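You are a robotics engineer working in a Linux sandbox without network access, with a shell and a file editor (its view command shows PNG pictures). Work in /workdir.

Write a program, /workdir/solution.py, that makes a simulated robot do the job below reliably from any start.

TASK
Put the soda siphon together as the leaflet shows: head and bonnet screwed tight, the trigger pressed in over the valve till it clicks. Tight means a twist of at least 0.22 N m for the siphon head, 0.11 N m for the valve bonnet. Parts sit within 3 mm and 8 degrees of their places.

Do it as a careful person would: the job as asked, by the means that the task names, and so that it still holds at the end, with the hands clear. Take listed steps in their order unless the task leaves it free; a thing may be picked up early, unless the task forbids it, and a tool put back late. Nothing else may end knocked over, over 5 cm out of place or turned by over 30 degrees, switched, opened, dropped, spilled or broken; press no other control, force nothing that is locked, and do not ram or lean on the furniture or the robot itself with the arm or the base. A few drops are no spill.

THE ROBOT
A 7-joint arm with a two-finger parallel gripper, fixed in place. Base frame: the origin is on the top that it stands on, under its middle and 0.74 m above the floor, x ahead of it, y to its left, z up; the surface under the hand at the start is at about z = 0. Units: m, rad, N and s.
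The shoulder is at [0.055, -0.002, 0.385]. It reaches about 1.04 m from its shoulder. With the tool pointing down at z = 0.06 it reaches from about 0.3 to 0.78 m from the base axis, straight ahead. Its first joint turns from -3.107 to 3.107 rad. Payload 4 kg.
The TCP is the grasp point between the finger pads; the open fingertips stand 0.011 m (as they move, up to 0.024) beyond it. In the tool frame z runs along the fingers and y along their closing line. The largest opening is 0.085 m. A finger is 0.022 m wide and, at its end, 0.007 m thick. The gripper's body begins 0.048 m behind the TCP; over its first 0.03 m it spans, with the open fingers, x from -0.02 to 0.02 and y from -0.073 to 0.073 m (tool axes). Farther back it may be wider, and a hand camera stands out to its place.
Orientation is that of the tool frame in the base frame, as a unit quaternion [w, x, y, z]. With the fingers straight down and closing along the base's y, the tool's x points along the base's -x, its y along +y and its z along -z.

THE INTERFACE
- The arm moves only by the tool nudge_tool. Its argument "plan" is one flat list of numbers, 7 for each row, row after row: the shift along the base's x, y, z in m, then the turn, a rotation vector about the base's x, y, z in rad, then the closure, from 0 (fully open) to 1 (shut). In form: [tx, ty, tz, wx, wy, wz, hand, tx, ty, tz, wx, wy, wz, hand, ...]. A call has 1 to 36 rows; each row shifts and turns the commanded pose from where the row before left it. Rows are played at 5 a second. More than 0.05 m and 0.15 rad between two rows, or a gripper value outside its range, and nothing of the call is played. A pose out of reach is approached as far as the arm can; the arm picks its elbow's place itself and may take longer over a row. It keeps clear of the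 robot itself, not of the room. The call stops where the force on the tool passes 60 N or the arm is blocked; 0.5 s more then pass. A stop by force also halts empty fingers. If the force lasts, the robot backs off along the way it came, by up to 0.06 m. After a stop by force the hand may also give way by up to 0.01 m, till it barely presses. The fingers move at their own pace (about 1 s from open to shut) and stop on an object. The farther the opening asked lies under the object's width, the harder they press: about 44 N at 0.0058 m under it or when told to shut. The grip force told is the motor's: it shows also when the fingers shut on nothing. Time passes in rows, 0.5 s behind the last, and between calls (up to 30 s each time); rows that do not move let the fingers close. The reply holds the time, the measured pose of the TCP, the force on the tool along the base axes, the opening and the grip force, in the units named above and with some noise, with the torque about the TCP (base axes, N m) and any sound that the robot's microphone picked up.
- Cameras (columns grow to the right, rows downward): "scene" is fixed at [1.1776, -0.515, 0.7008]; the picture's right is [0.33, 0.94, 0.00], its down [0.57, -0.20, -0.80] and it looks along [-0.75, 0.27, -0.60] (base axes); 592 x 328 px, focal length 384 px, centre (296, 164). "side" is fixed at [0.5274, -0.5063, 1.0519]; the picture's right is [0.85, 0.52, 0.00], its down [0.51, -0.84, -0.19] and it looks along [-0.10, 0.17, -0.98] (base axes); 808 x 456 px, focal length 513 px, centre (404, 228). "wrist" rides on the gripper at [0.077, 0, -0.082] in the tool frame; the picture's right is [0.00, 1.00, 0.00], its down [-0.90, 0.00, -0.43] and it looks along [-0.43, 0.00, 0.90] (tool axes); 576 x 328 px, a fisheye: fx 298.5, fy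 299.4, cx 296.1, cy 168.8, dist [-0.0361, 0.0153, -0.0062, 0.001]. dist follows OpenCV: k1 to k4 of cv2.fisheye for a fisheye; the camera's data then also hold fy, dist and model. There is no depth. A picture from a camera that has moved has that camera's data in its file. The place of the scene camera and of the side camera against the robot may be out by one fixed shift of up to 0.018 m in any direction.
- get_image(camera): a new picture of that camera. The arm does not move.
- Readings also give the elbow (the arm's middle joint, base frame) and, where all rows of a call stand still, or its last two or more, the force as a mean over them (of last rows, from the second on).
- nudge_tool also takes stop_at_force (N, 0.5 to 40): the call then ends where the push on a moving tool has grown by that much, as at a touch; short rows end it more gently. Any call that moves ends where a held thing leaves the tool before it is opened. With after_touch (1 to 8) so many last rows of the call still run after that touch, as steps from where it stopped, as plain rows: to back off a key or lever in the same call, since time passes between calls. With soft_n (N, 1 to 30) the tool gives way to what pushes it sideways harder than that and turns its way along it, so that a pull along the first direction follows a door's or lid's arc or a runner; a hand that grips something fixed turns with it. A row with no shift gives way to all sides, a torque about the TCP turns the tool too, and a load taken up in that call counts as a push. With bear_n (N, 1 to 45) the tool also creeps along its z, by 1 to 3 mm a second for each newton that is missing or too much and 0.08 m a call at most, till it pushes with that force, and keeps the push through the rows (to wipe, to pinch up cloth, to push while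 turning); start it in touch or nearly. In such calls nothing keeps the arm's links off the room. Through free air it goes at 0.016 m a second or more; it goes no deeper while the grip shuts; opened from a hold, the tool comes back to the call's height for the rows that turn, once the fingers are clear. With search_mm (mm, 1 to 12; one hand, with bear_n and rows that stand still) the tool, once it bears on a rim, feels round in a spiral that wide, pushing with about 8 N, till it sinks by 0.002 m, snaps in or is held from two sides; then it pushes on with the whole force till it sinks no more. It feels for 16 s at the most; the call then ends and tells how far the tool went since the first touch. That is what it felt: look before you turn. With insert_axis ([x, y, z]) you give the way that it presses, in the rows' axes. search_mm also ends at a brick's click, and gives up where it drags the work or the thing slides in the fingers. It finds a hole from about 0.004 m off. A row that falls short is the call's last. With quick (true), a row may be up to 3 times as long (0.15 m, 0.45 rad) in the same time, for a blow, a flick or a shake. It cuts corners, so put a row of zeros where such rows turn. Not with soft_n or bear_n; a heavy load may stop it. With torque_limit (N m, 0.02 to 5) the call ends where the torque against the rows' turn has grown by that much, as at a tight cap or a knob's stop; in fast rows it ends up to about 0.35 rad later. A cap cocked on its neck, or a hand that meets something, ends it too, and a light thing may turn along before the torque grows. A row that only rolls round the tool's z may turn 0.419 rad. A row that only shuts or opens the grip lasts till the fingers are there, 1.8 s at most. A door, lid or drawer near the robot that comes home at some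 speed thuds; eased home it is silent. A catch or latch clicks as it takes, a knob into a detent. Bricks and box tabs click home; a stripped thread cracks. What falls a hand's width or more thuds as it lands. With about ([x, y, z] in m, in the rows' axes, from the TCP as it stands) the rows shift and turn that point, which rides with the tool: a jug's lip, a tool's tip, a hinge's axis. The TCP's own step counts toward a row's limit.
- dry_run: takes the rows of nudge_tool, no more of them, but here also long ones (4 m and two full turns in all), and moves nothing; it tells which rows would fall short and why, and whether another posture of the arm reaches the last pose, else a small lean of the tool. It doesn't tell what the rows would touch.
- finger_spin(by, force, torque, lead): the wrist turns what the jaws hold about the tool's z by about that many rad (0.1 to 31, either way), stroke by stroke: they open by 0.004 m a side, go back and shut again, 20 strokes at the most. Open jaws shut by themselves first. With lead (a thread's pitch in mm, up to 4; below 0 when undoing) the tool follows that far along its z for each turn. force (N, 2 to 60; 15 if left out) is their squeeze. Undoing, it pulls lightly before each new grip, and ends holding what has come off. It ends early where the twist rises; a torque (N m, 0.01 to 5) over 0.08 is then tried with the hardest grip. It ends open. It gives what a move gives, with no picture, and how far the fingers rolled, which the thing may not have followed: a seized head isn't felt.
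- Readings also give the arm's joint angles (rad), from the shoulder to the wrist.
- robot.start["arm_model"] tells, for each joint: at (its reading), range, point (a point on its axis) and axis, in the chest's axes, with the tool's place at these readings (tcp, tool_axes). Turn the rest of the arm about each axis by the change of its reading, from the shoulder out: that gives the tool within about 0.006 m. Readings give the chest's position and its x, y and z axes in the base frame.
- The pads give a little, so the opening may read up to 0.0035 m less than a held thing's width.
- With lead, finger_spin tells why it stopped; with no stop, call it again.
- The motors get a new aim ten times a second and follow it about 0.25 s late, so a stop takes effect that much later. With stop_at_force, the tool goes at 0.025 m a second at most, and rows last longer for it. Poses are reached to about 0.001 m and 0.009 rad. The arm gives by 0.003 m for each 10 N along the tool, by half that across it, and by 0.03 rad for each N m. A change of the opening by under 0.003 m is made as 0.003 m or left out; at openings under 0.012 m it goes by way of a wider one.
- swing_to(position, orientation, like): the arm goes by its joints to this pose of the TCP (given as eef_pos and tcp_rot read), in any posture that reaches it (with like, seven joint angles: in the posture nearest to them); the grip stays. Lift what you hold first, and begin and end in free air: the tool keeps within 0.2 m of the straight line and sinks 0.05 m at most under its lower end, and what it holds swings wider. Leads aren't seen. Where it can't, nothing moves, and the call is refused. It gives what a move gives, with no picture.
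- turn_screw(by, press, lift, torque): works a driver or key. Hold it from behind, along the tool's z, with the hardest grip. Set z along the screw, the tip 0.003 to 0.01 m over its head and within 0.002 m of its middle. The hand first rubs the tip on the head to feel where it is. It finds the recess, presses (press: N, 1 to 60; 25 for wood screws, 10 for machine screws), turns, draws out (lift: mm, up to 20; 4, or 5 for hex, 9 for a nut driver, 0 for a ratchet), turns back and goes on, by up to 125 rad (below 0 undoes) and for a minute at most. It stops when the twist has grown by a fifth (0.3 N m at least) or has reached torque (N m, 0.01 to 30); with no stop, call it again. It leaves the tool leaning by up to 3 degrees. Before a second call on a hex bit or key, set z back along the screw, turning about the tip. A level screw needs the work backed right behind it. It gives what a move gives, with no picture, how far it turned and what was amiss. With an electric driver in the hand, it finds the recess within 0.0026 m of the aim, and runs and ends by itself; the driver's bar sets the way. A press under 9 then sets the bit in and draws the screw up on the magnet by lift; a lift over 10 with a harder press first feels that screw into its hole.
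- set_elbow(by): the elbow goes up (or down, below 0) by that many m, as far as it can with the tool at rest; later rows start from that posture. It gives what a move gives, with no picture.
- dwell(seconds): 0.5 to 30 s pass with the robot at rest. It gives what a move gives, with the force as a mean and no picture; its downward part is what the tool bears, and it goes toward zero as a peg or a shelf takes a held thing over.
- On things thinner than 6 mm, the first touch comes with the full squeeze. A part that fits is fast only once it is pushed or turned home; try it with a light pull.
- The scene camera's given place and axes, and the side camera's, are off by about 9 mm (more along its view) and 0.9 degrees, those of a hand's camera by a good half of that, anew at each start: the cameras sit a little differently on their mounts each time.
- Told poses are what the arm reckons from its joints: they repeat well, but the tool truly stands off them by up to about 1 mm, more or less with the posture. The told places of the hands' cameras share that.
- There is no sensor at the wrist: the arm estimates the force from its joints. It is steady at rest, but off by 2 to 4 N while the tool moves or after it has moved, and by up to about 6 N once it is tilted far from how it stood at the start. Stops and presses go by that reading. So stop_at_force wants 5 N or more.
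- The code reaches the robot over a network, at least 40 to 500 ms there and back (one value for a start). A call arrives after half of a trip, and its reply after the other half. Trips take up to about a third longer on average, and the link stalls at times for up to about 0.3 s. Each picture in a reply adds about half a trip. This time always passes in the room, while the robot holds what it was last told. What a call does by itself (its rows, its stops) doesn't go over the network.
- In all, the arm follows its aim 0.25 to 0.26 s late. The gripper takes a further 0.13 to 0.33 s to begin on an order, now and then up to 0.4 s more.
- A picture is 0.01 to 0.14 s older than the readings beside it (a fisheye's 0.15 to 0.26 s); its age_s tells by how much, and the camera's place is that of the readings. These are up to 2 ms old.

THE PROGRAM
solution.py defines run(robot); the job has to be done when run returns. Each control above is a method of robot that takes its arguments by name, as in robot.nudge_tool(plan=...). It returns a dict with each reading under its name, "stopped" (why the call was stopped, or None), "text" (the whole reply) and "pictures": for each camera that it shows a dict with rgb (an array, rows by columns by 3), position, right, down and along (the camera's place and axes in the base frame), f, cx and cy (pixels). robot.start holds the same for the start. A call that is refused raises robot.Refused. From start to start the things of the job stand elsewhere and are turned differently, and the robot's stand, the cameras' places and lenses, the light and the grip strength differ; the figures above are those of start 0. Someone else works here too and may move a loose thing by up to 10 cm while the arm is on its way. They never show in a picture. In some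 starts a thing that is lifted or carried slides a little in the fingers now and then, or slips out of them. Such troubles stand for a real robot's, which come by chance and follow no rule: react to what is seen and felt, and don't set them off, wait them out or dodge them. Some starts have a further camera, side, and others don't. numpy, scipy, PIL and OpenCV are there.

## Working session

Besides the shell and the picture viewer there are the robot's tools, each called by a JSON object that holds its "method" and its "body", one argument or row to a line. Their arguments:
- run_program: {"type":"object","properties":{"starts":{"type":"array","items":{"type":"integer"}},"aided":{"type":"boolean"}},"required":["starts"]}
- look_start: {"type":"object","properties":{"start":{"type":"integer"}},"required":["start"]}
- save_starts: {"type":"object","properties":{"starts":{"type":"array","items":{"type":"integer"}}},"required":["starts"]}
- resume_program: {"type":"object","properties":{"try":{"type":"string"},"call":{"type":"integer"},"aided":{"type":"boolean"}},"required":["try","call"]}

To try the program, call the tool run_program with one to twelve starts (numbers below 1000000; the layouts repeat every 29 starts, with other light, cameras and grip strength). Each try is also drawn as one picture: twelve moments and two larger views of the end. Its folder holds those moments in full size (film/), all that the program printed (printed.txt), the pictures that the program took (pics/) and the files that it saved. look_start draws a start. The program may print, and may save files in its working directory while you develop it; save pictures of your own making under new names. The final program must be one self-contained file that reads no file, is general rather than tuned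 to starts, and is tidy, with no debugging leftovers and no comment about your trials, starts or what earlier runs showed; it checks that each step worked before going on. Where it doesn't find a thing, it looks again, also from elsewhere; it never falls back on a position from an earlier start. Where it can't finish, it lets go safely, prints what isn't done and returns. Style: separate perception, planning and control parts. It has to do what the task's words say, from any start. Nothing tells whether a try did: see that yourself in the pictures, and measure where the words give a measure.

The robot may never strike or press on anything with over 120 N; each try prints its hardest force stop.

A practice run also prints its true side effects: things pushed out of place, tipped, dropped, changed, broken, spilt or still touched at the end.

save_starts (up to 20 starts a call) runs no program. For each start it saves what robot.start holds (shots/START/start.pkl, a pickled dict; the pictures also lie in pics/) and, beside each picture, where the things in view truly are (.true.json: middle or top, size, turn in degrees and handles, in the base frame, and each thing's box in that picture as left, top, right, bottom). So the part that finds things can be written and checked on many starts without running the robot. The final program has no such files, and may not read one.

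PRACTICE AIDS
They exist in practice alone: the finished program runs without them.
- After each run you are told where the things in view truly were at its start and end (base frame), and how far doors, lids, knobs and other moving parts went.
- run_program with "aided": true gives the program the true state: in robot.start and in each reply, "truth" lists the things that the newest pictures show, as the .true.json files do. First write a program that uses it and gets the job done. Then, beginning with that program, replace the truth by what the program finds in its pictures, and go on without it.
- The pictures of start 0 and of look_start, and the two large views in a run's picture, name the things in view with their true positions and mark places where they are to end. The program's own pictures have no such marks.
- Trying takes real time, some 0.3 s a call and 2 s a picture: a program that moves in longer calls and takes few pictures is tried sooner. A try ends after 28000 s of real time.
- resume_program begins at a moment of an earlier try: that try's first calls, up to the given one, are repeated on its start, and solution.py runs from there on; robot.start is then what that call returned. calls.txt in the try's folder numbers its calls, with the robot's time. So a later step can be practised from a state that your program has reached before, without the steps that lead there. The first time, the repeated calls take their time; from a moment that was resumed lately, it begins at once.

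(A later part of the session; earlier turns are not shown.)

View /workdir/tmp/m1.png

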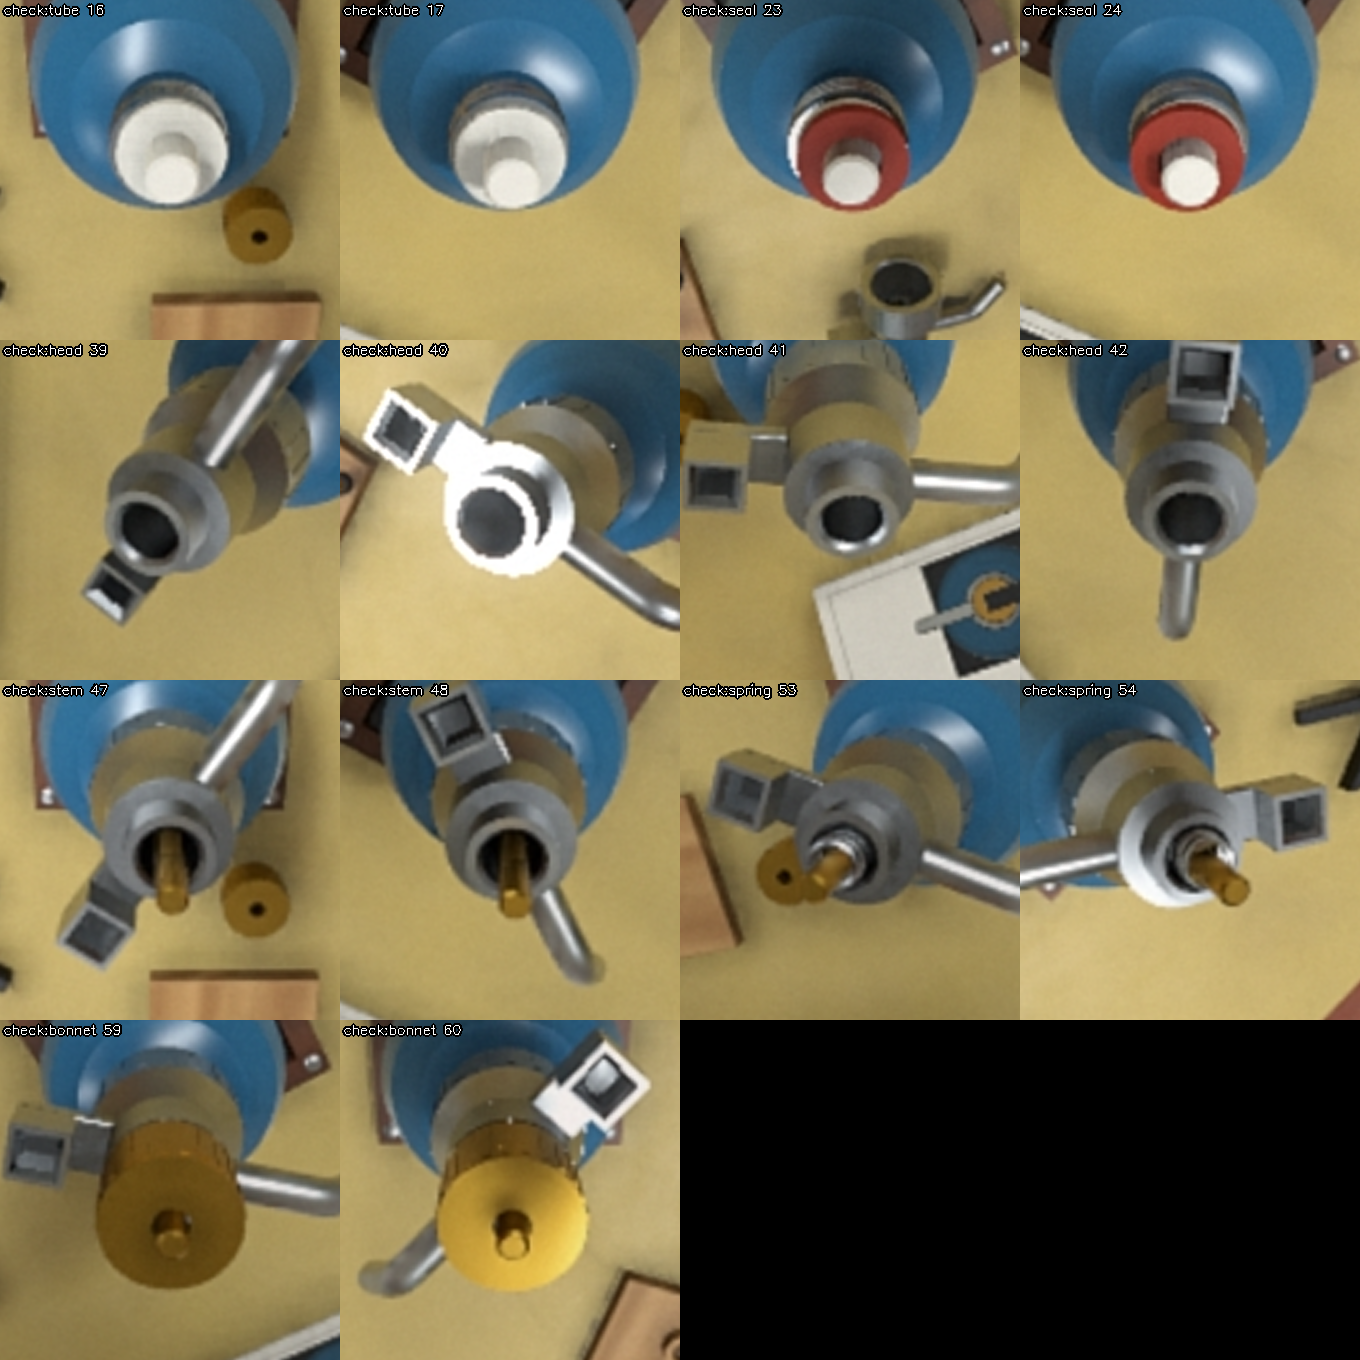

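```bash
cd /workdir && wc -l src/*.py dev/*.py && cat src/a_geometry.py src/b_models.py
```

```text
   298 src/a_geometry.py
   129 src/b_models.py
   224 src/c1_vision.py
   242 src/c2_finding.py
   249 src/d1_planning.py
   197 src/d2_handling.py
   146 src/e1_arm.py
   211 src/e2_lookout.py
   302 src/e3_job.py
    30 dev/ba.py
    46 dev/ba2.py
    53 dev/base.py
    32 dev/cam.py
    48 dev/collect.py
    48 dev/data.py
    45 dev/dims.py
    48 dev/kin.py
    14 dev/logs.py
     8 dev/models.py
    85 dev/shape.py
  1998 dev/sol.py
    74 dev/trace.py
    10 dev/truth.py
    37 dev/tune.py
  4574 total
"""Puts the soda siphon together: tube, seal, head, stem, spring, bonnet, trigger.

The file has five parts: geometry, the models of the things, perception, planning and control.
Poses are 4 x 4 matrices in the base frame; lengths are in m, but models are drawn in mm.
"""
import itertools
from contextlib import suppress
from dataclasses import dataclass, field, replace
from functools import cache, cached_property, lru_cache
from math import acos, atan2, cos, hypot, pi, radians, sin, sqrt, tan

import cv2
import numpy as np
from scipy.spatial.transform import Rotation

MM = 0.001
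X, Y, Z = np.eye(3)


# ----------------------------------------------------------------------------------------------
# Geometry
# ----------------------------------------------------------------------------------------------

def unit(v):
    v = np.asarray(v, float)
    return v / (np.linalg.norm(v, axis=-1, keepdims=True) + 1e-12)


def wrap(angle, period=2 * pi):
    return (angle + period / 2) % period - period / 2


def pose(rotation=None, position=(0, 0, 0)):
    T = np.eye(4)
    if rotation is not None:
        T[:3, :3] = rotation
    T[:3, 3] = position
    return T


def shift(*offset):
    """The pose that shifts by a vector, or by x, y and z."""
    return pose(position=np.ravel(offset))


def turn(axis, angle):
    """The pose that turns about a unit axis through the origin."""
    (x, y, z), c, s = axis, cos(angle), sin(angle)
    k = 1 - c
    return np.array([[c + x * x * k, x * y * k - z * s, x * z * k + y * s, 0],
                     [x * y * k + z * s, c + y * y * k, y * z * k - x * s, 0],
                     [x * z * k - y * s, y * z * k + x * s, c + z * z * k, 0],
                     [0, 0, 0, 1]])


def turned(T, rotvec, about=None):
    """A pose turned by a rotation vector about a point, by default its own origin."""
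    about = T[:3, 3] if about is None else np.asarray(about)
    return shift(about) @ turn(unit(rotvec), np.linalg.norm(rotvec)) @ shift(-about) @ T


def inverse(T):
    return pose(T[:3, :3].T, -T[:3, :3].T @ T[:3, 3])


def apply(T, points):
    return np.asarray(points) @ T[:3, :3].T + T[:3, 3]


def rotvec_between(A, B):
    """The rotation vector that takes pose A's axes to pose B's."""
    return cv2.Rodrigues(B[:3, :3] @ A[:3, :3].T)[0].ravel()


def rotvec_onto(a, b):
    """The least rotation that takes direction a to direction b."""
    normal = np.cross(a, b)
    angle = atan2(np.linalg.norm(normal), np.dot(a, b))
    return angle * (unit(normal) if np.linalg.norm(normal) > 1e-9 else axes_along(a)[:, 0])


def axes_along(z, x_hint=None):
    """A rotation with this z axis, its x axis as near to the hint as may be."""
    z = unit(z)
    if x_hint is None:
        x_hint = X if abs(z[0]) < 0.9 else -Z
    y = unit(np.cross(z, x_hint))
    return np.column_stack([np.cross(y, z), y, z])


def heading(angle):
    return np.array([cos(angle), sin(angle), 0.0])


def yaw_of(T):
    return atan2(T[1, 0], T[0, 0])


def tilt_of(T):
    return acos(np.clip(T[2, 2], -1, 1))


def pointing_down(yaw):
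    """The tool's axes with the fingers straight down and the camera toward this heading."""
    return turn(Z, yaw) @ turn(X, pi)


def distance(a, b):
    return float(np.linalg.norm(np.subtract(a, b)))


def circle(count):
    return np.arange(count) * 2 * pi / count


def segment_distance(points, a, b):
    t = np.clip((points - a) @ (b - a) / ((b - a) @ (b - a) + 1e-12), 0, 1)
    return np.linalg.norm(points - a - t[:, None] * (b - a), axis=1)


class Solid:
    """A convex solid through two or more like polygons, drawn in mm."""

    def __init__(self, rings, colour):
        self.rings, self.colour = np.asarray(rings, float) * MM, colour
        self.vertices = v = self.rings.reshape(-1, 3)
        n, sides = self.rings.shape[1], len(v) - self.rings.shape[1]
        every = np.arange(len(v))
        following = every - every % n + (every + 1) % n
        i, j = every[:sides], following[:sides]
        caps = [np.cross(ring[n // 3] - ring[0], ring[2 * n // 3] - ring[0]) for ring in self.rings[[0, -1]]]
        normals = unit(np.vstack([np.cross(v[j + n] - v[i], v[i + n] - v[j]), *caps]))
        on_face = np.vstack([v[:sides], v[0], v[-1]])
        self.normals = normals * np.sign(np.sum(normals * (on_face - v.mean(0)), axis=1))[:, None]
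        self.offsets = np.sum(self.normals * on_face, axis=1)
        # Each edge is its two vertices and its two faces.
        below, above = np.where(every < n, sides, every - n), np.where(every < sides, every, sides + 1)
        self.edges = np.vstack([np.c_[j, j + n, i, j], np.c_[every, following, below, above]])
        self.sharp = np.sum(self.normals[self.edges[:, 2]] * self.normals[self.edges[:, 3]], axis=1) < 0.7

    @cached_property
    def corners(self):
        """The vertices, and points along the edges, which a fisheye draws bent."""
        starts, ends = self.vertices[self.edges[:, 0]], self.vertices[self.edges[:, 1]]
        long = np.linalg.norm(ends - starts, axis=1) > 25 * MM
        return np.vstack([self.vertices, *np.linspace(starts[long], ends[long], 9)[1:-1]])

    def span(self, origins, directions):
        """Where along each ray it enters and leaves the solid; a miss enters after it leaves."""
        rate = directions @ self.normals.T
        t = (self.offsets - 0.1 * MM - origins @ self.normals.T) / np.where(np.abs(rate) < 1e-12, 1e-12, rate)
        return np.where(rate < 0, t, -np.inf).max(axis=1), np.where(rate >= 0, t, np.inf).min(axis=1)

    def depth(self, points):
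        """How far inside the solid each point lies; negative outside."""
        return (self.offsets - points @ self.normals.T).min(axis=1)

    def surface(self, spacing):
        """Points on the surface, about this far apart."""
        def between(p, q):
            return np.linspace(p, q, int(np.linalg.norm(q - p, axis=-1).max() / spacing) + 2)

        rims = np.concatenate([between(self.rings[:, i - 1], self.rings[:, i]) for i in range(self.rings.shape[1])])
        middles = [np.broadcast_to(ring.mean(0), rims[:, 0].shape) for ring in self.rings[[0, -1]]]
        bands = [middles[0], *rims.swapaxes(0, 1), middles[1]]
        points = np.concatenate([between(p, q).reshape(-1, 3) for p, q in zip(bands, bands[1:])])
        return points[np.unique(np.round(points / (0.8 * spacing)), axis=0, return_index=True)[1]]


def unit_polygon(sides):
    """A polygon that is on average as wide as the unit circle."""
    return np.array([heading(a) for a in circle(sides)]) * (1 + 1.65 / sides ** 2)


def lathe(profile, colour, x=0):
    """A turned solid about an upright axis, from pairs of height and radius."""
    return Solid([radius * unit_polygon(24) + [x, 0, z] for z, radius in profile], colour)


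def drum(z0, z1, radius, colour, x=0):
    return lathe([(z0, radius), (z1, radius)], colour, x)


def rod(start, end, radius, colour):
    rim = radius * unit_polygon(12) @ axes_along(np.subtract(end, start)).T
    return Solid([start + rim, end + rim], colour)


def block(x0, x1, y0, y1, z0, z1, colour):
    return Solid([[(x0, y0, z), (x1, y0, z), (x1, y1, z), (x0, y1, z)] for z in (z0, z1)], colour)


def slab(profile, half_width, colour):
    """A convex profile in x and z, drawn out along y."""
    return Solid([[(x, y, z) for x, z in profile] for y in (-half_width, half_width)], colour)


def round_mouth(z, radius, facing=1, x=0):
    return (radius * unit_polygon(24) + [x, 0, z]) * MM, facing * Z


def square_mouth(z, half, x=0):
    return np.array([(x + u * half, v * half, z) for u, v in ((-1, -1), (1, -1), (1, 1), (-1, 1))]) * MM, Z


class Shape:
    """A thing's model: convex solids, and the outlines of the holes in their faces."""

    def __init__(self, solids, mouths=(), spacing=3 * MM):
        self.solids, self.mouths, self.spacing = list(solids), mouths, spacing
        self.vertices = np.vstack([solid.vertices for solid in solids])
        self.middle = (self.vertices.min(0) + self.vertices.max(0)) / 2
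        self.half = np.ptp(self.vertices, axis=0) / 2
        self.radius = np.linalg.norm(self.vertices - self.middle, axis=1).max()

    @cached_property
    def points(self):
        points = np.vstack([solid.surface(self.spacing) for solid in self.solids])
        return points[np.max([solid.depth(points) for solid in self.solids], axis=0) < 0.5 * MM]

    @cached_property
    def samples(self):
        """For each colour, a few evenly spread points a little under the surface."""
        chosen = [self.points[0]]
        gaps = np.full(len(self.points), np.inf)
        for _ in range(60):
            gaps = np.minimum(gaps, np.linalg.norm(self.points - chosen[-1], axis=1))
            chosen.append(self.points[gaps.argmax()])
        samples = {}
        for point in chosen:
            solid = max(self.solids, key=lambda solid: solid.depth(point[None])[0])
            inward = solid.vertices.mean(axis=0) - point
            samples.setdefault(solid.colour, []).append(point + 0.12 * inward + 1 * MM * unit(inward))
        return {colour: np.array(points) for colour, points in samples.items()}

    def resting(self, up):
        """Its pose on a level top, with this direction of its own pointing up and its bulk over the origin."""
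        T = turned(np.eye(4), rotvec_onto(unit(up), Z))
        return shift(*-apply(T, self.points.mean(axis=0))[:2], -self.lowest(T)) @ T

    def hides(self, points, eye):
        """Which points the shape hides from the eye."""
        directions = unit(eye - points)
        hidden = np.zeros(len(points), bool)
        for solid in self.solids:
            near, far = solid.span(points, directions)
            hidden |= (near < far) & (far > 0)
        return hidden

    def seen_edges(self, eye):
        """The ends of the edges that are turned to the eye: sharp ones, mouths and the silhouette."""
        starts, ends = [], []
        for solid in self.solids:
            facing = solid.normals @ eye > solid.offsets
            one, other = facing[solid.edges[:, 2]], facing[solid.edges[:, 3]]
            seen = solid.edges[(one != other) | (solid.sharp & one)]
            starts.append(solid.vertices[seen[:, 0]])
            ends.append(solid.vertices[seen[:, 1]])
        for rim, normal in self.mouths:
            if (eye - rim[0]) @ normal > 0:
                starts.append(rim)
                ends.append(np.roll(rim, 1, axis=0))
        return np.vstack(starts), np.vstack(ends)

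    def outline(self, eye, step):
        """Points on the edges that the eye sees, and the edges' directions there."""
        starts, ends = self.seen_edges(eye)
        spans = ends - starts
        lengths = np.linalg.norm(spans, axis=1)
        marks = np.arange(step / 2, lengths.sum(), step)
        edge = np.searchsorted(np.cumsum(lengths), marks)
        part = 1 - (np.cumsum(lengths)[edge] - marks) / lengths[edge]
        points = starts[edge] + part[:, None] * spans[edge]
        seen = ~self.hides(points, eye)
        return points[seen], unit(spans[edge])[seen]

    def lowest(self, T):
        return apply(T, self.vertices)[:, 2].min()


@dataclass
class Thing:
    """A shape at a pose, which may be off by the slack."""
    shape: Shape
    pose: np.ndarray
    slack: float = 1 * MM

    @property
    def middle(self):
        return apply(self.pose, self.shape.middle)

    def hides(self, points, eye):
        """Which points the thing hides from the eye."""
        sights = unit(points - eye)
        if not np.any(np.linalg.norm(np.cross(sights, self.middle - eye), axis=1) < self.shape.radius):
            return np.zeros(len(points), bool)
        back = inverse(self.pose)
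        return self.shape.hides(apply(back, points), apply(back, eye))


# ----------------------------------------------------------------------------------------------
# Models of the hand, the parts and the fixtures
# ----------------------------------------------------------------------------------------------

FULL_OPENING = 85 * MM
PAD_WIDTH, PAD_LENGTH = 22 * MM, 37.5 * MM


def fingertip(width):
    """How far the fingertips stand beyond the TCP at this opening."""
    return sqrt(0.0571 ** 2 - (width / 2 - 0.0049) ** 2) - 0.0324


def finger_blocks(narrow, wide):
    """Limits (mm, tool frame) of what the finger on the +y side sweeps between two openings."""
    inner, outer = narrow / 2 / MM, wide / 2 / MM
    far, near = fingertip(narrow) / MM, fingertip(wide) / MM
    return [(-11, 11, inner, outer + 7, near - 38, far),
            (-8, 8, inner + 7, outer + 12.5, near - 38, far - 7),
            (-14, 14, inner, outer + 20, near - 50, far - 34),
            (-20, 20, min(inner, 8), outer + 31, -78, far - 46)]


def finger_shape(width):
    """The two fingers as the hand camera sees them."""
    limits = finger_blocks(width, width)
    return Shape([block(x0, x1, side * y0, side * y1, z0, z1, "black")
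                  for x0, x1, y0, y1, z0, z1 in limits for side in (1, -1)])


HAND_BODY = [(-30, 30, -43, 43, -105, -48), (-40, 40, -40, 40, -155, -90), (-56, 0, -17, 17, -124, -82),
             (35, 102, -30, 30, -125, -72), (0, 83, -48, 48, -168, -120), (-46, 46, -46, 46, -310, -150)]


@lru_cache(maxsize=64)
def hand_boxes(narrow, wide):
    """Middles and half sizes of boxes, in the tool frame, that hold the whole hand."""
    finger = finger_blocks(narrow, wide)
    mirrored = [(x0, x1, -y1, -y0, z0, z1) for x0, x1, y0, y1, z0, z1 in finger]
    limits = np.reshape(finger + mirrored + HAND_BODY, (-1, 3, 2)) * MM
    return limits.mean(axis=2), np.diff(limits, axis=2)[..., 0] / 2


TUBE = Shape([drum(0, 101, 5, "white"), lathe([(101, 5), (106, 7.4), (115, 7.4)], "white"),
              drum(115, 118, 13.5, "white"), drum(118, 131.5, 6.35, "white")])
SEAL = Shape([drum(0, 4.6, 13.5, "red")], [round_mouth(4.6, 6.7), round_mouth(0, 6.7, -1)])
HEAD = Shape([lathe([(0, 21), (20.2, 21), (30.9, 15.7)], "steel"), drum(30.9, 47.6, 15.7, "steel"),
              drum(47.6, 58, 10, "steel"), rod([10, 0, 37.3], [44.8, 0, 37.3], 3.4, "steel"),
              rod([44.8, 0, 37.3], [58.8, 0, 20.1], 3.4, "steel"), block(-39.2, -12, -7, 7, 31, 35, "steel"),
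              block(-39.2, -24.4, -7.4, 7.4, 35, 48, "steel")],
             [round_mouth(0, 16.1, -1), round_mouth(58, 6.9), square_mouth(48, 5, -31.8)])
STEM = Shape([drum(0, 6.6, 6.2, "black"), drum(6.6, 45.5, 3.2, "brass")], spacing=2 * MM)
SPRING = Shape([drum(0, 23.4, 5.8, "steel")], spacing=2 * MM)
BONNET = Shape([drum(0, 21.8, 16.1, "brass")], [round_mouth(21.8, 3.7), round_mouth(0, 10, -1)])
TRIGGER = Shape([block(-3.8, 3.8, -3.6, 3.6, 0, 46.1, "black"), block(-8.8, 38.4, -6.5, 6.5, 46.1, 54.4, "black"),
                 slab([(-8.9, 54.7), (-4.8, 48.1), (-43.1, 24.7), (-47.2, 31.3)], 6.5, "black")], spacing=2 * MM)

BOTTLE = Shape([lathe([(8, 42.3), (100.3, 42.3), (119.3, 36.7), (129.8, 27), (136.4, 15.5)], "blue"),
                drum(136.4, 155, 15, "steel")], [round_mouth(155, 8)], spacing=5 * MM)
HOLDER = Shape([block(-58.5, 58.5, -58.5, 58.5, 0, 14, "brown")], [square_mouth(14, 46.2)], spacing=4 * MM)
TUBE_BOARD = Shape([block(-89.7, 89.7, -44.6, 44.6, 0, 12, "wood"), drum(12, 72, 13.8, "wood", x=-60),
                    drum(12, 24, 9.2, "wood"), drum(24, 31, 5.4, "wood"), drum(12, 19.5, 12, "wood", x=60)],
                   [round_mouth(72, 8, x=-60), round_mouth(19.5, 7, x=60)], spacing=4 * MM)
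PIN_BOARD = Shape([block(-84.6, 84.6, -44.6, 44.6, 0, 12, "wood"), drum(12, 23, 2.8, "wood", x=-55),
                   block(15.6, 34.4, -9.4, 9.4, 12, 34, "wood")], [square_mouth(34, 5, 25)], spacing=4 * MM)
LEAFLET = Shape([Solid([[(x, -94, 0), (x, 49.5, 268), (x, 92, 0)] for x in (-210.7, 210.7)], "paper")],
                spacing=12 * MM)
STAND = Shape([block(-140, 90, -90, 260, 0, 100, "black"), drum(100, 420, 60, "white", x=60)], spacing=15 * MM)
HAND_CAMERA = pose(axes_along([-0.43, 0, 0.903], Y), [0.078, 0, -0.0817])


@dataclass(eq=False)
class Hold:
    """A stretch of a part that the fingers may pinch. It runs along the z axis of its frame; sizes in m."""
    width: float            # across the grip
    low: float              # the fingers keep above this
    high: float
    squeeze: float          # the opening asked to hold it
    opening: float          # the opening at which the fingers come
    sides: int = 24         # from how many sides the hand may come
    frame: np.ndarray = field(default_factory=lambda: np.eye(4))
    cost: float = 0

    @property
    def loose(self):
        """The opening at which the fingers let go and leave."""
        return 1.15 * self.width + 3 * MM


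@dataclass(eq=False)
class Part:
    """A loose part. The heights are those of its origin on the siphon's axis, in m."""
    name: str
    shape: Shape
    entry: float            # where it would first touch if it came down askew
    release: float          # where the fingers let it go
    seat: float             # where it ends
    rests: list             # its own directions that may point up when it lies on a top
    holds: list
    is_round: bool = True
    reversible: bool = False


def mm(*lengths):
    return [length * MM for length in lengths]


HEAD_BODY = Hold(*mm(31.4, 34, 47.6, 0, 42), sides=2, cost=0.3)
PARTS = {part.name: part for part in [
    Part("tube", TUBE, *mm(155, 40, 40), [(0, 1, 0.076)], [Hold(*mm(12.7, 119.5, 131.5, 6, 36))]),
    Part("seal", SEAL, *mm(172, 164, 158), [Z, Y], [Hold(*mm(27, -1, 4.6, 24, 45))], reversible=True),
    Part("head", HEAD, *mm(158, 149, 143),
         [(-0.24, 0.957, -0.165), (-0.24, -0.957, -0.165), (0.13, 0.975, -0.185), (0.13, -0.975, -0.185), Z, -Z,
          (0.865, 0, 0.5)], [Hold(*mm(42, 1, 20, 35, 56)), HEAD_BODY], is_round=False),
    Part("stem", STEM, *mm(201, 177, 177), [Z, (0, 1, -0.075)], [Hold(*mm(6.6, 27.5, 45.5, 0, 24))]),
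    Part("spring", SPRING, *mm(223, 191, 184), [Z, Y], [Hold(*mm(12.5, 12, 23.4, 10, 30))], reversible=True),
    Part("bonnet", BONNET, *mm(223, 195, 192), [Z, -Z, Y], [Hold(*mm(32, 4, 21.8, 26, 50))]),
    Part("trigger", TRIGGER, *mm(191, 186, 179), [Y, -Y, -Z, (0.5, 0, -0.865), (0.535, 0, 0.845)],
         [Hold(*mm(8, 13.2, 44, 0, 16), sides=2, frame=turn(Z, pi / 2)),
          Hold(*mm(8.3, 12, 38, 0, 20), sides=2, frame=shift(0, 0, 50.2 * MM) @ turn(Y, pi / 2) @ turn(Z, pi / 2),
               cost=1.0)], is_round=False)]}
TRIGGER_SOCKET = -31.8 * MM * X

FIXTURES = {"bottle": BOTTLE, "holder": HOLDER, "leaflet": LEAFLET, "tube board": TUBE_BOARD, "pin board": PIN_BOARD}
BOARDS = ("pin board", "tube board")
BOARD_TOP = 12 * MM
BOARD_SEATS = {"tube": shift(-60 * MM, 0, BOARD_TOP), "seal": shift(0, 0, 24 * MM)}
```

```bash
cd /workdir && cat src/e1_arm.py src/e2_lookout.py
```

```text
# ----------------------------------------------------------------------------------------------
# Control
# ----------------------------------------------------------------------------------------------

class Setback(Exception):
    """A step went wrong in a way that another try may mend."""


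class Dropped(Setback):
    """The held part left the fingers."""


class Arm:
    """The robot's moves, in absolute poses."""

    MOST_ROWS = 34
    STILL = np.zeros(6)

    def __init__(self, robot):
        self.robot, self.reading = robot, robot.start
        self.aim, self.opening = self.pose, self.width
        self.grip = None

    @property
    def pose(self):
        w, x, y, z = self.reading["tcp_rot"]
        return pose(Rotation.from_quat([x, y, z, w]).as_matrix(), self.reading["eef_pos"])

    @property
    def joints(self):
        return np.array(self.reading["joint angles"])

    @property
    def width(self):
        return min(self.reading["width"], FULL_OPENING)

    @property
    def stopped(self):
        return self.reading["stopped"] or ""

    @property
    def held(self):
        """The pose of the part in the hand."""
        return self.pose @ inverse(self.grip.tool)

    def heard(self, *sounds):
        lines = [line for line in self.reading["text"].splitlines() if line.startswith("heard")]
        return any(sound in line for line in lines for sound in sounds)

    def _call(self, control, aim, **arguments):
        """Makes a move. Where the tool didn't get to its aim, the aim is where it is."""
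        try:
            self.reading = control(**arguments)
        except self.robot.Refused as refusal:
            raise Setback(f"the robot refused a move ({refusal})") from None
        astray = distance(self.pose[:3, 3], aim[:3, 3]) + 0.06 * np.linalg.norm(rotvec_between(self.pose, aim))
        self.aim = self.pose if astray > 2 * MM or self.stopped else aim
        if self.grip and ("left the tool" in self.stopped or self.reading["grip_force"] < 1):
            self.grip = None
            raise Dropped("it slipped out of the fingers")

    def play(self, steps, aim=None, **options):
        """Plays rows of shifts and turns at the present opening."""
        closure = float(np.clip(1 - self.opening / FULL_OPENING, 0, 1))
        plan = [float(number) for step in steps for number in (*step, closure)]
        self._call(self.robot.nudge_tool, self.aim if aim is None else aim, plan=plan, **options)

    def move(self, T, step=15 * MM, turn_step=0.1, **options):
        """Goes straight to a pose, by rows of about these lengths."""
        way = np.r_[T[:3, 3] - self.aim[:3, 3], rotvec_between(self.aim, T)]
        rows = max(np.linalg.norm(way[:3]) / step, np.linalg.norm(way[3:]) / turn_step)
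        rows = int(np.clip(np.ceil(rows), 1, self.MOST_ROWS))
        self.play([way / rows] * rows + [self.STILL] * (not options), T, **options)

    def feel_to(self, T, step=2 * MM, force=6):
        """Goes toward a pose until it touches something. Tells how far short it ended."""
        way = unit(T[:3, 3] - self.aim[:3, 3])
        self.move(T, step, 0.03, stop_at_force=force)
        return (T[:3, 3] - self.pose[:3, 3]) @ way

    def rise(self, height):
        self.move(shift(0, 0, height) @ self.aim, step=10 * MM)

    def back_off(self, length=BACK_OFF):
        self.move(self.aim @ shift(0, 0, -length), step=10 * MM)

    def roll(self, angle, step, **options):
        """Turns the downward tool on the spot; clockwise, seen from above, for an angle over 0."""
        rows = int(np.ceil(abs(angle) / step))
        for batch in np.array_split(range(rows), 1 + rows // self.MOST_ROWS):
            row = np.r_[0, 0, 0, self.aim[:3, 2] * angle / rows]
            self.play([row] * len(batch), turned(self.aim, row[3:] * len(batch)), **options)
            if self.stopped:
                break

    def bear_down(self, force, seconds, **options):
        self.play([self.STILL] * int(5 * seconds), bear_n=force, insert_axis=[0, 0, -1], **options)

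    def spin(self, **arguments):
        self._call(self.robot.finger_spin, self.aim, **arguments)
        self.aim, self.opening = self.pose, self.width

    def swing(self, T, like):
        x, y, z, w = Rotation.from_matrix(T[:3, :3]).as_quat()
        self._call(self.robot.swing_to, T, position=T[:3, 3].tolist(), orientation=[w, x, y, z], like=like.tolist())
        if self.stopped:
            raise Setback(f"the arm was stopped on its way ({self.stopped})")

    def set_opening(self, opening):
        if abs(opening - self.opening) > 0.5 * MM:
            self.opening = opening
            self.play([self.STILL])

    def release(self, opening):
        self.grip = None
        self.set_opening(opening)

    def picture(self, camera):
        return self.robot.get_image(camera=camera)["pictures"][camera]


class Mover:
    """Takes the arm through free air along planned ways."""

    def __init__(self, arm, planner):
        self.arm, self.planner = arm, planner

    def travel(self, T, posture=None):
        arm, planner = self.arm, self.planner
        if posture is None:
            found = planner.posture([T], arm.joints)
            if not found:
                raise Setback("a pose is out of reach")
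            posture = found[1]
        goal = planner.kinematics.solve(T, posture)
        way = planner.path(arm.joints, goal, arm.width, arm.grip)
        if way is None:
            raise Setback("no free way was found")
        steps = [q for a, b in zip(way, way[1:]) for q in planner.swings(a, b)]
        for q in steps[:-1]:
            arm.swing(planner.kinematics.forward(q)[0], q)
        arm.swing(T, goal)
        if distance(arm.pose[:3, 3], T[:3, 3]) > 5 * MM:
            raise Setback("the arm fell short of a pose")


PLAUSIBLE, SURE = 0.55, 0.9


class Lookout:
    """Takes the hand camera round, and keeps the world up to date with what it sees."""

    CLOSE, WIDE = (0.18, (0.5, 0.3, 0.7)), (0.36, (0.25, 0.45))
    SURVEY = [(-0.27, -0.03), (0.27, -0.03)]
    FARTHER = [(0, -0.14), (0, 0.1), (-0.3, 0.2), (0.3, 0.2), (-0.48, -0.1), (0.48, -0.1), (-0.5, 0.2), (0.5, 0.2)]

    def __init__(self, arm, mover, planner):
        self.arm, self.mover, self.planner, self.world = arm, mover, planner, planner.world
        self.finder, self.mount = Finder(self.world), np.eye(4)
        self.bench = None       # under the bottle, its y axis toward the leaflet

    def view(self):
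        return View(self.arm.picture("wrist"), self.mount, Thing(finger_shape(self.arm.width), self.arm.pose))

    def views_from(self, poses):
        """A view from each of the tool poses that can be reached."""
        views = []
        for T in poses:
            with suppress(Setback):
                self.mover.travel(T)
                views.append(self.view())
        return views

    def look_at(self, target, gap, slants, count, skip=(), views=()):
        """Some views, and this many more of a point, from unlike directions."""
        views = list(views)
        for _ in range(count):
            others = [unit(view.eye - target) for view in views]
            choices = self.planner.viewpoints(target, gap, slants, self.arm.joints, self.arm.width, others, skip)
            for T, posture in itertools.islice(choices, 4):
                with suppress(Setback):
                    self.mover.travel(T, posture)
                    views.append(self.view())
                    break
        return views

    def look_round(self, middle, height, side_step=0):
        """Views down on a point, from all round it."""
        outward = atan2(middle[1], middle[0])
        yaws = np.radians([135, 45, -45, -135]) * (1 if self.arm.joints[6] > 0 else -1)
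        return self.views_from(shift(*middle[:2], height) @ pointing_down(outward + yaw) @ shift(0, side * side_step, 0)
                               for yaw, side in zip(yaws, (1, -1, 1, -1)))

    def bottle_guesses(self):
        """Where the bottle seems to stand: in the first pictures, then in new ones from here and there."""
        def best(views):
            found = sorted((self.finder.fixture("bottle", [view]) for view in views), key=lambda pair: -pair[1])
            return spaced([thing.middle for thing, quality in found if quality > PLAUSIBLE], 0.1)

        yield from best(View(picture) for picture in self.arm.robot.start["pictures"].values())
        for azimuth in np.radians([-60, -20, 20, 60]):
            views = self.views_from([shift(0.42 * heading(azimuth) + 0.4 * Z) @ pointing_down(azimuth + pi)])
            yield from best([*views, View(self.arm.picture("scene"))])

    def find_siphon(self):
        """Finds the bottle and its holder, and by them how the hand camera sits. Gives the views."""
        for guess in self.bottle_guesses():
            views = self.look_round(guess, 0.34, side_step=0.06)
            found = [(view, *self.finder.fixture("bottle", [view])) for view in views]
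            places = {view: thing.pose[:3, 3] for view, thing, quality in found if quality > SURE}
            if len(places) >= 3:
                break
        else:
            raise Setback("the bottle wasn't found")
        middle = np.mean(list(places.values()), axis=0)
        self.mount = shift(np.mean([(middle - place) @ view.pose[:3, :3] for view, place in places.items()], axis=0))
        bottle = self.world.things["bottle"] = Thing(BOTTLE, shift(middle))
        self.mount = calibrate([bottle], views, self.mount, (6, 4, 3, 2, 1.5))
        holder = self.world.things["holder"] = self.finder.fixture("holder", views, [bottle.middle])[0]
        self.mount = calibrate([bottle, holder], views, self.mount, (3, 2, 1.5, 1, 1))
        return views

    def find_leaflet(self, views):
        """Finds the leaflet: the tallest thing on the table, with the wall behind it."""
        bottle = self.world.things["bottle"]
        for azimuth in circle(6):
            self.finder.table.update(views, [])
            leaflet, quality = self.finder.fixture("leaflet", views)
            if quality > SURE:
                self.world.things["leaflet"] = replace(leaflet, slack=4 * MM)
                self.bench = pose(leaflet.pose[:3, :3], bottle.pose[:3, 3])
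                self.world.unknown_below = BOTTLE.vertices[:, 2].max()
                self.place_wall()
                return
            views = views + self.views_from([shift(bottle.middle + 0.3 * Z) @ pointing_down(azimuth)])
        raise Setback("the leaflet wasn't found")

    def place_wall(self):
        leaflet, outline, normal = self.world.things["leaflet"], self.finder.table.outline, self.bench[:3, 1]
        behind = (apply(leaflet.pose, LEAFLET.vertices) @ normal).max()
        self.world.wall = normal, max(behind, -1 if outline is None else (outline[:, 0] @ normal[:2]).max())

    def look_over(self, place):
        """Wide views of a place on the table."""
        views = self.look_at(place + 30 * MM * Z, *self.WIDE, 2, skip=[*PARTS, *BOARDS])
        self.finder.table.update(views, [self.world.things["leaflet"]])
        self.place_wall()
        return views

    def survey(self):
        """Finds everything on the table."""
        things = self.world.things
        views = self.find_siphon()
        self.find_leaflet(views)
        views += self.look_round(things["bottle"].middle, 0.205)
        for spot in self.SURVEY:
            views += self.look_over(apply(self.bench, [*spot, 0]))
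        self.mount = calibrate([things["bottle"], things["holder"]], views, self.mount, (2, 1.5, 1, 1, 1))
        if edge_match(things["bottle"], views, [things["holder"]]) < 0.5:
            raise Setback("the hand camera's pictures don't agree on the bottle")
        for spot in self.FARTHER:
            for name in BOARDS:
                board, quality = (None, 0) if name in things else self.finder.fixture(name, views)
                if quality > 1.25:
                    things[name] = replace(board, slack=2 * MM)
            if all(name in things for name in BOARDS):
                break
            views += self.look_over(apply(self.bench, [*spot, 0]))
        for name in ("tube", "head", "trigger", "bonnet", "seal", "stem", "spring"):
            self.note(PARTS[name], views)
        self.world.unknown_below = 0

    def note(self, part, views, near=None, radius=0.15, avoid=()):
        """Puts a loose part in the world where it seems to lie, or takes it out. Gives the quality."""
        thing, quality = self.finder.part(part, views, near, radius, avoid)
        self.world.things.pop(part.name, None)
        if quality > PLAUSIBLE:
            self.world.things[part.name] = replace(thing, slack=3 * MM)
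        return quality

    def locate(self, part, hint, loose):
        """Finds a loose part anew and exactly, and checks on the other loose ones round it.

        It looks first where the part was last known, then round the hint, then all over the table.
        """
        things, mistakes = self.world.things, []
        spots = [apply(self.bench, [*spot, 0]) for spot in self.SURVEY + self.FARTHER]
        last = things[part.name].middle if part.name in things else hint
        for spot in [None, last * [1, 1, 0], *sorted(spots, key=lambda spot: distance(spot, last))]:
            if spot is not None:
                self.note(part, self.look_over(spot), avoid=mistakes)
            for _ in range(3):
                if part.name not in things:
                    break
                guess = things[part.name].middle
                views = self.look_at(guess, *self.CLOSE, 2, skip=(part.name, *BOARDS))
                if views and self.settle(part, views, guess):
                    self.refresh([other for other in loose if other is not part], views, guess)
                    return things[part.name]
                if part.name not in things:
                    mistakes.append(guess)
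        raise Setback(f"the {part.name} wasn't found")

    def settle(self, part, views, guess):
        """Whether close views leave no doubt of where a part lies. If not, it is noted where it seems to be."""
        things = self.world.things
        quality = self.note(part, views, guess)
        if PLAUSIBLE < quality < SURE + 0.15 and distance(things[part.name].middle, guess) < 0.04:
            views = self.look_at(things[part.name].middle, *self.CLOSE, 1, (part.name, *BOARDS), views)
            quality = self.note(part, views, guess)
        if quality > SURE and distance(things[part.name].middle, guess) < 0.05:
            return True
        if self.note(part, views[-1:], guess) < SURE and part.name in things:
            del things[part.name]
        return False

    def refresh(self, parts, views, middle):
        """Checks on those of some parts that were lying near a point."""
        for part in parts:
            thing = self.world.things.get(part.name)
            if thing and distance(thing.middle, middle) < 0.12:
                clues = self.finder.clues(part.name, part.shape, views)
                if clues.best_views(thing, 1) and clues.quality(clues.refine(thing.pose, FLAT)) < PLAUSIBLE:
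                    self.note(part, views, thing.middle)

    def confirm(self, part):
        """The pose of a part that the hand is about to take, as seen from where the hand is."""
        known = self.world.things[part.name]
        clues = self.finder.clues(part.name, part.shape, [self.view()])
        seen = clues.refine(known.pose, np.array([1 * MM, 1 * MM, 0, 0, 0, 0.02]))
        if clues.quality(seen) < PLAUSIBLE or distance(seen.middle, known.middle) > 4 * MM:
            raise Setback("it no longer lies where it was seen")
        self.world.things[part.name] = seen
        return seen.pose

    def held(self, view):
        """The part in the hand, where a view shows it."""
        arm = self.arm
        thing = Thing(arm.grip.part.shape, arm.held)
        pads = arm.pose @ shift(0, 0, fingertip(arm.width) - 6 * MM)
        spread = np.array([1 * MM, 0.3 * MM, 1 * MM, 0.01, 0.02, 0.01])
        return fit(thing, [view], spread, (4, 3, 2, 1.5, 1, 1), frame=pads)

    def drift(self, name, views, screens=()):
        """How far a thing stands from its known place, as the hand sees it now."""
        thing = self.world.things[name]
        screens = [*screens, *(other for other in self.world.things.values() if other is not thing)]
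        spread = np.array([0.8 * MM, 0.8 * MM, 0.2 * MM, 0, 0, 0])
        return fit(thing, views, spread, (3, 2, 1.5, 1, 1), screens).middle - thing.middle

    def inspect(self, part, expected, views):
        """A part as it is seen near a pose on the siphon, and the quality."""
        clues = self.finder.clues(part.name, part.shape, views, on_siphon=True)
        thing = clues.refine(expected, np.array([1.5 * MM, 1.5 * MM, 4 * MM, 0.05, 0.05, 0 if part.is_round else 0.1]))
        return thing, clues.quality(thing)
```

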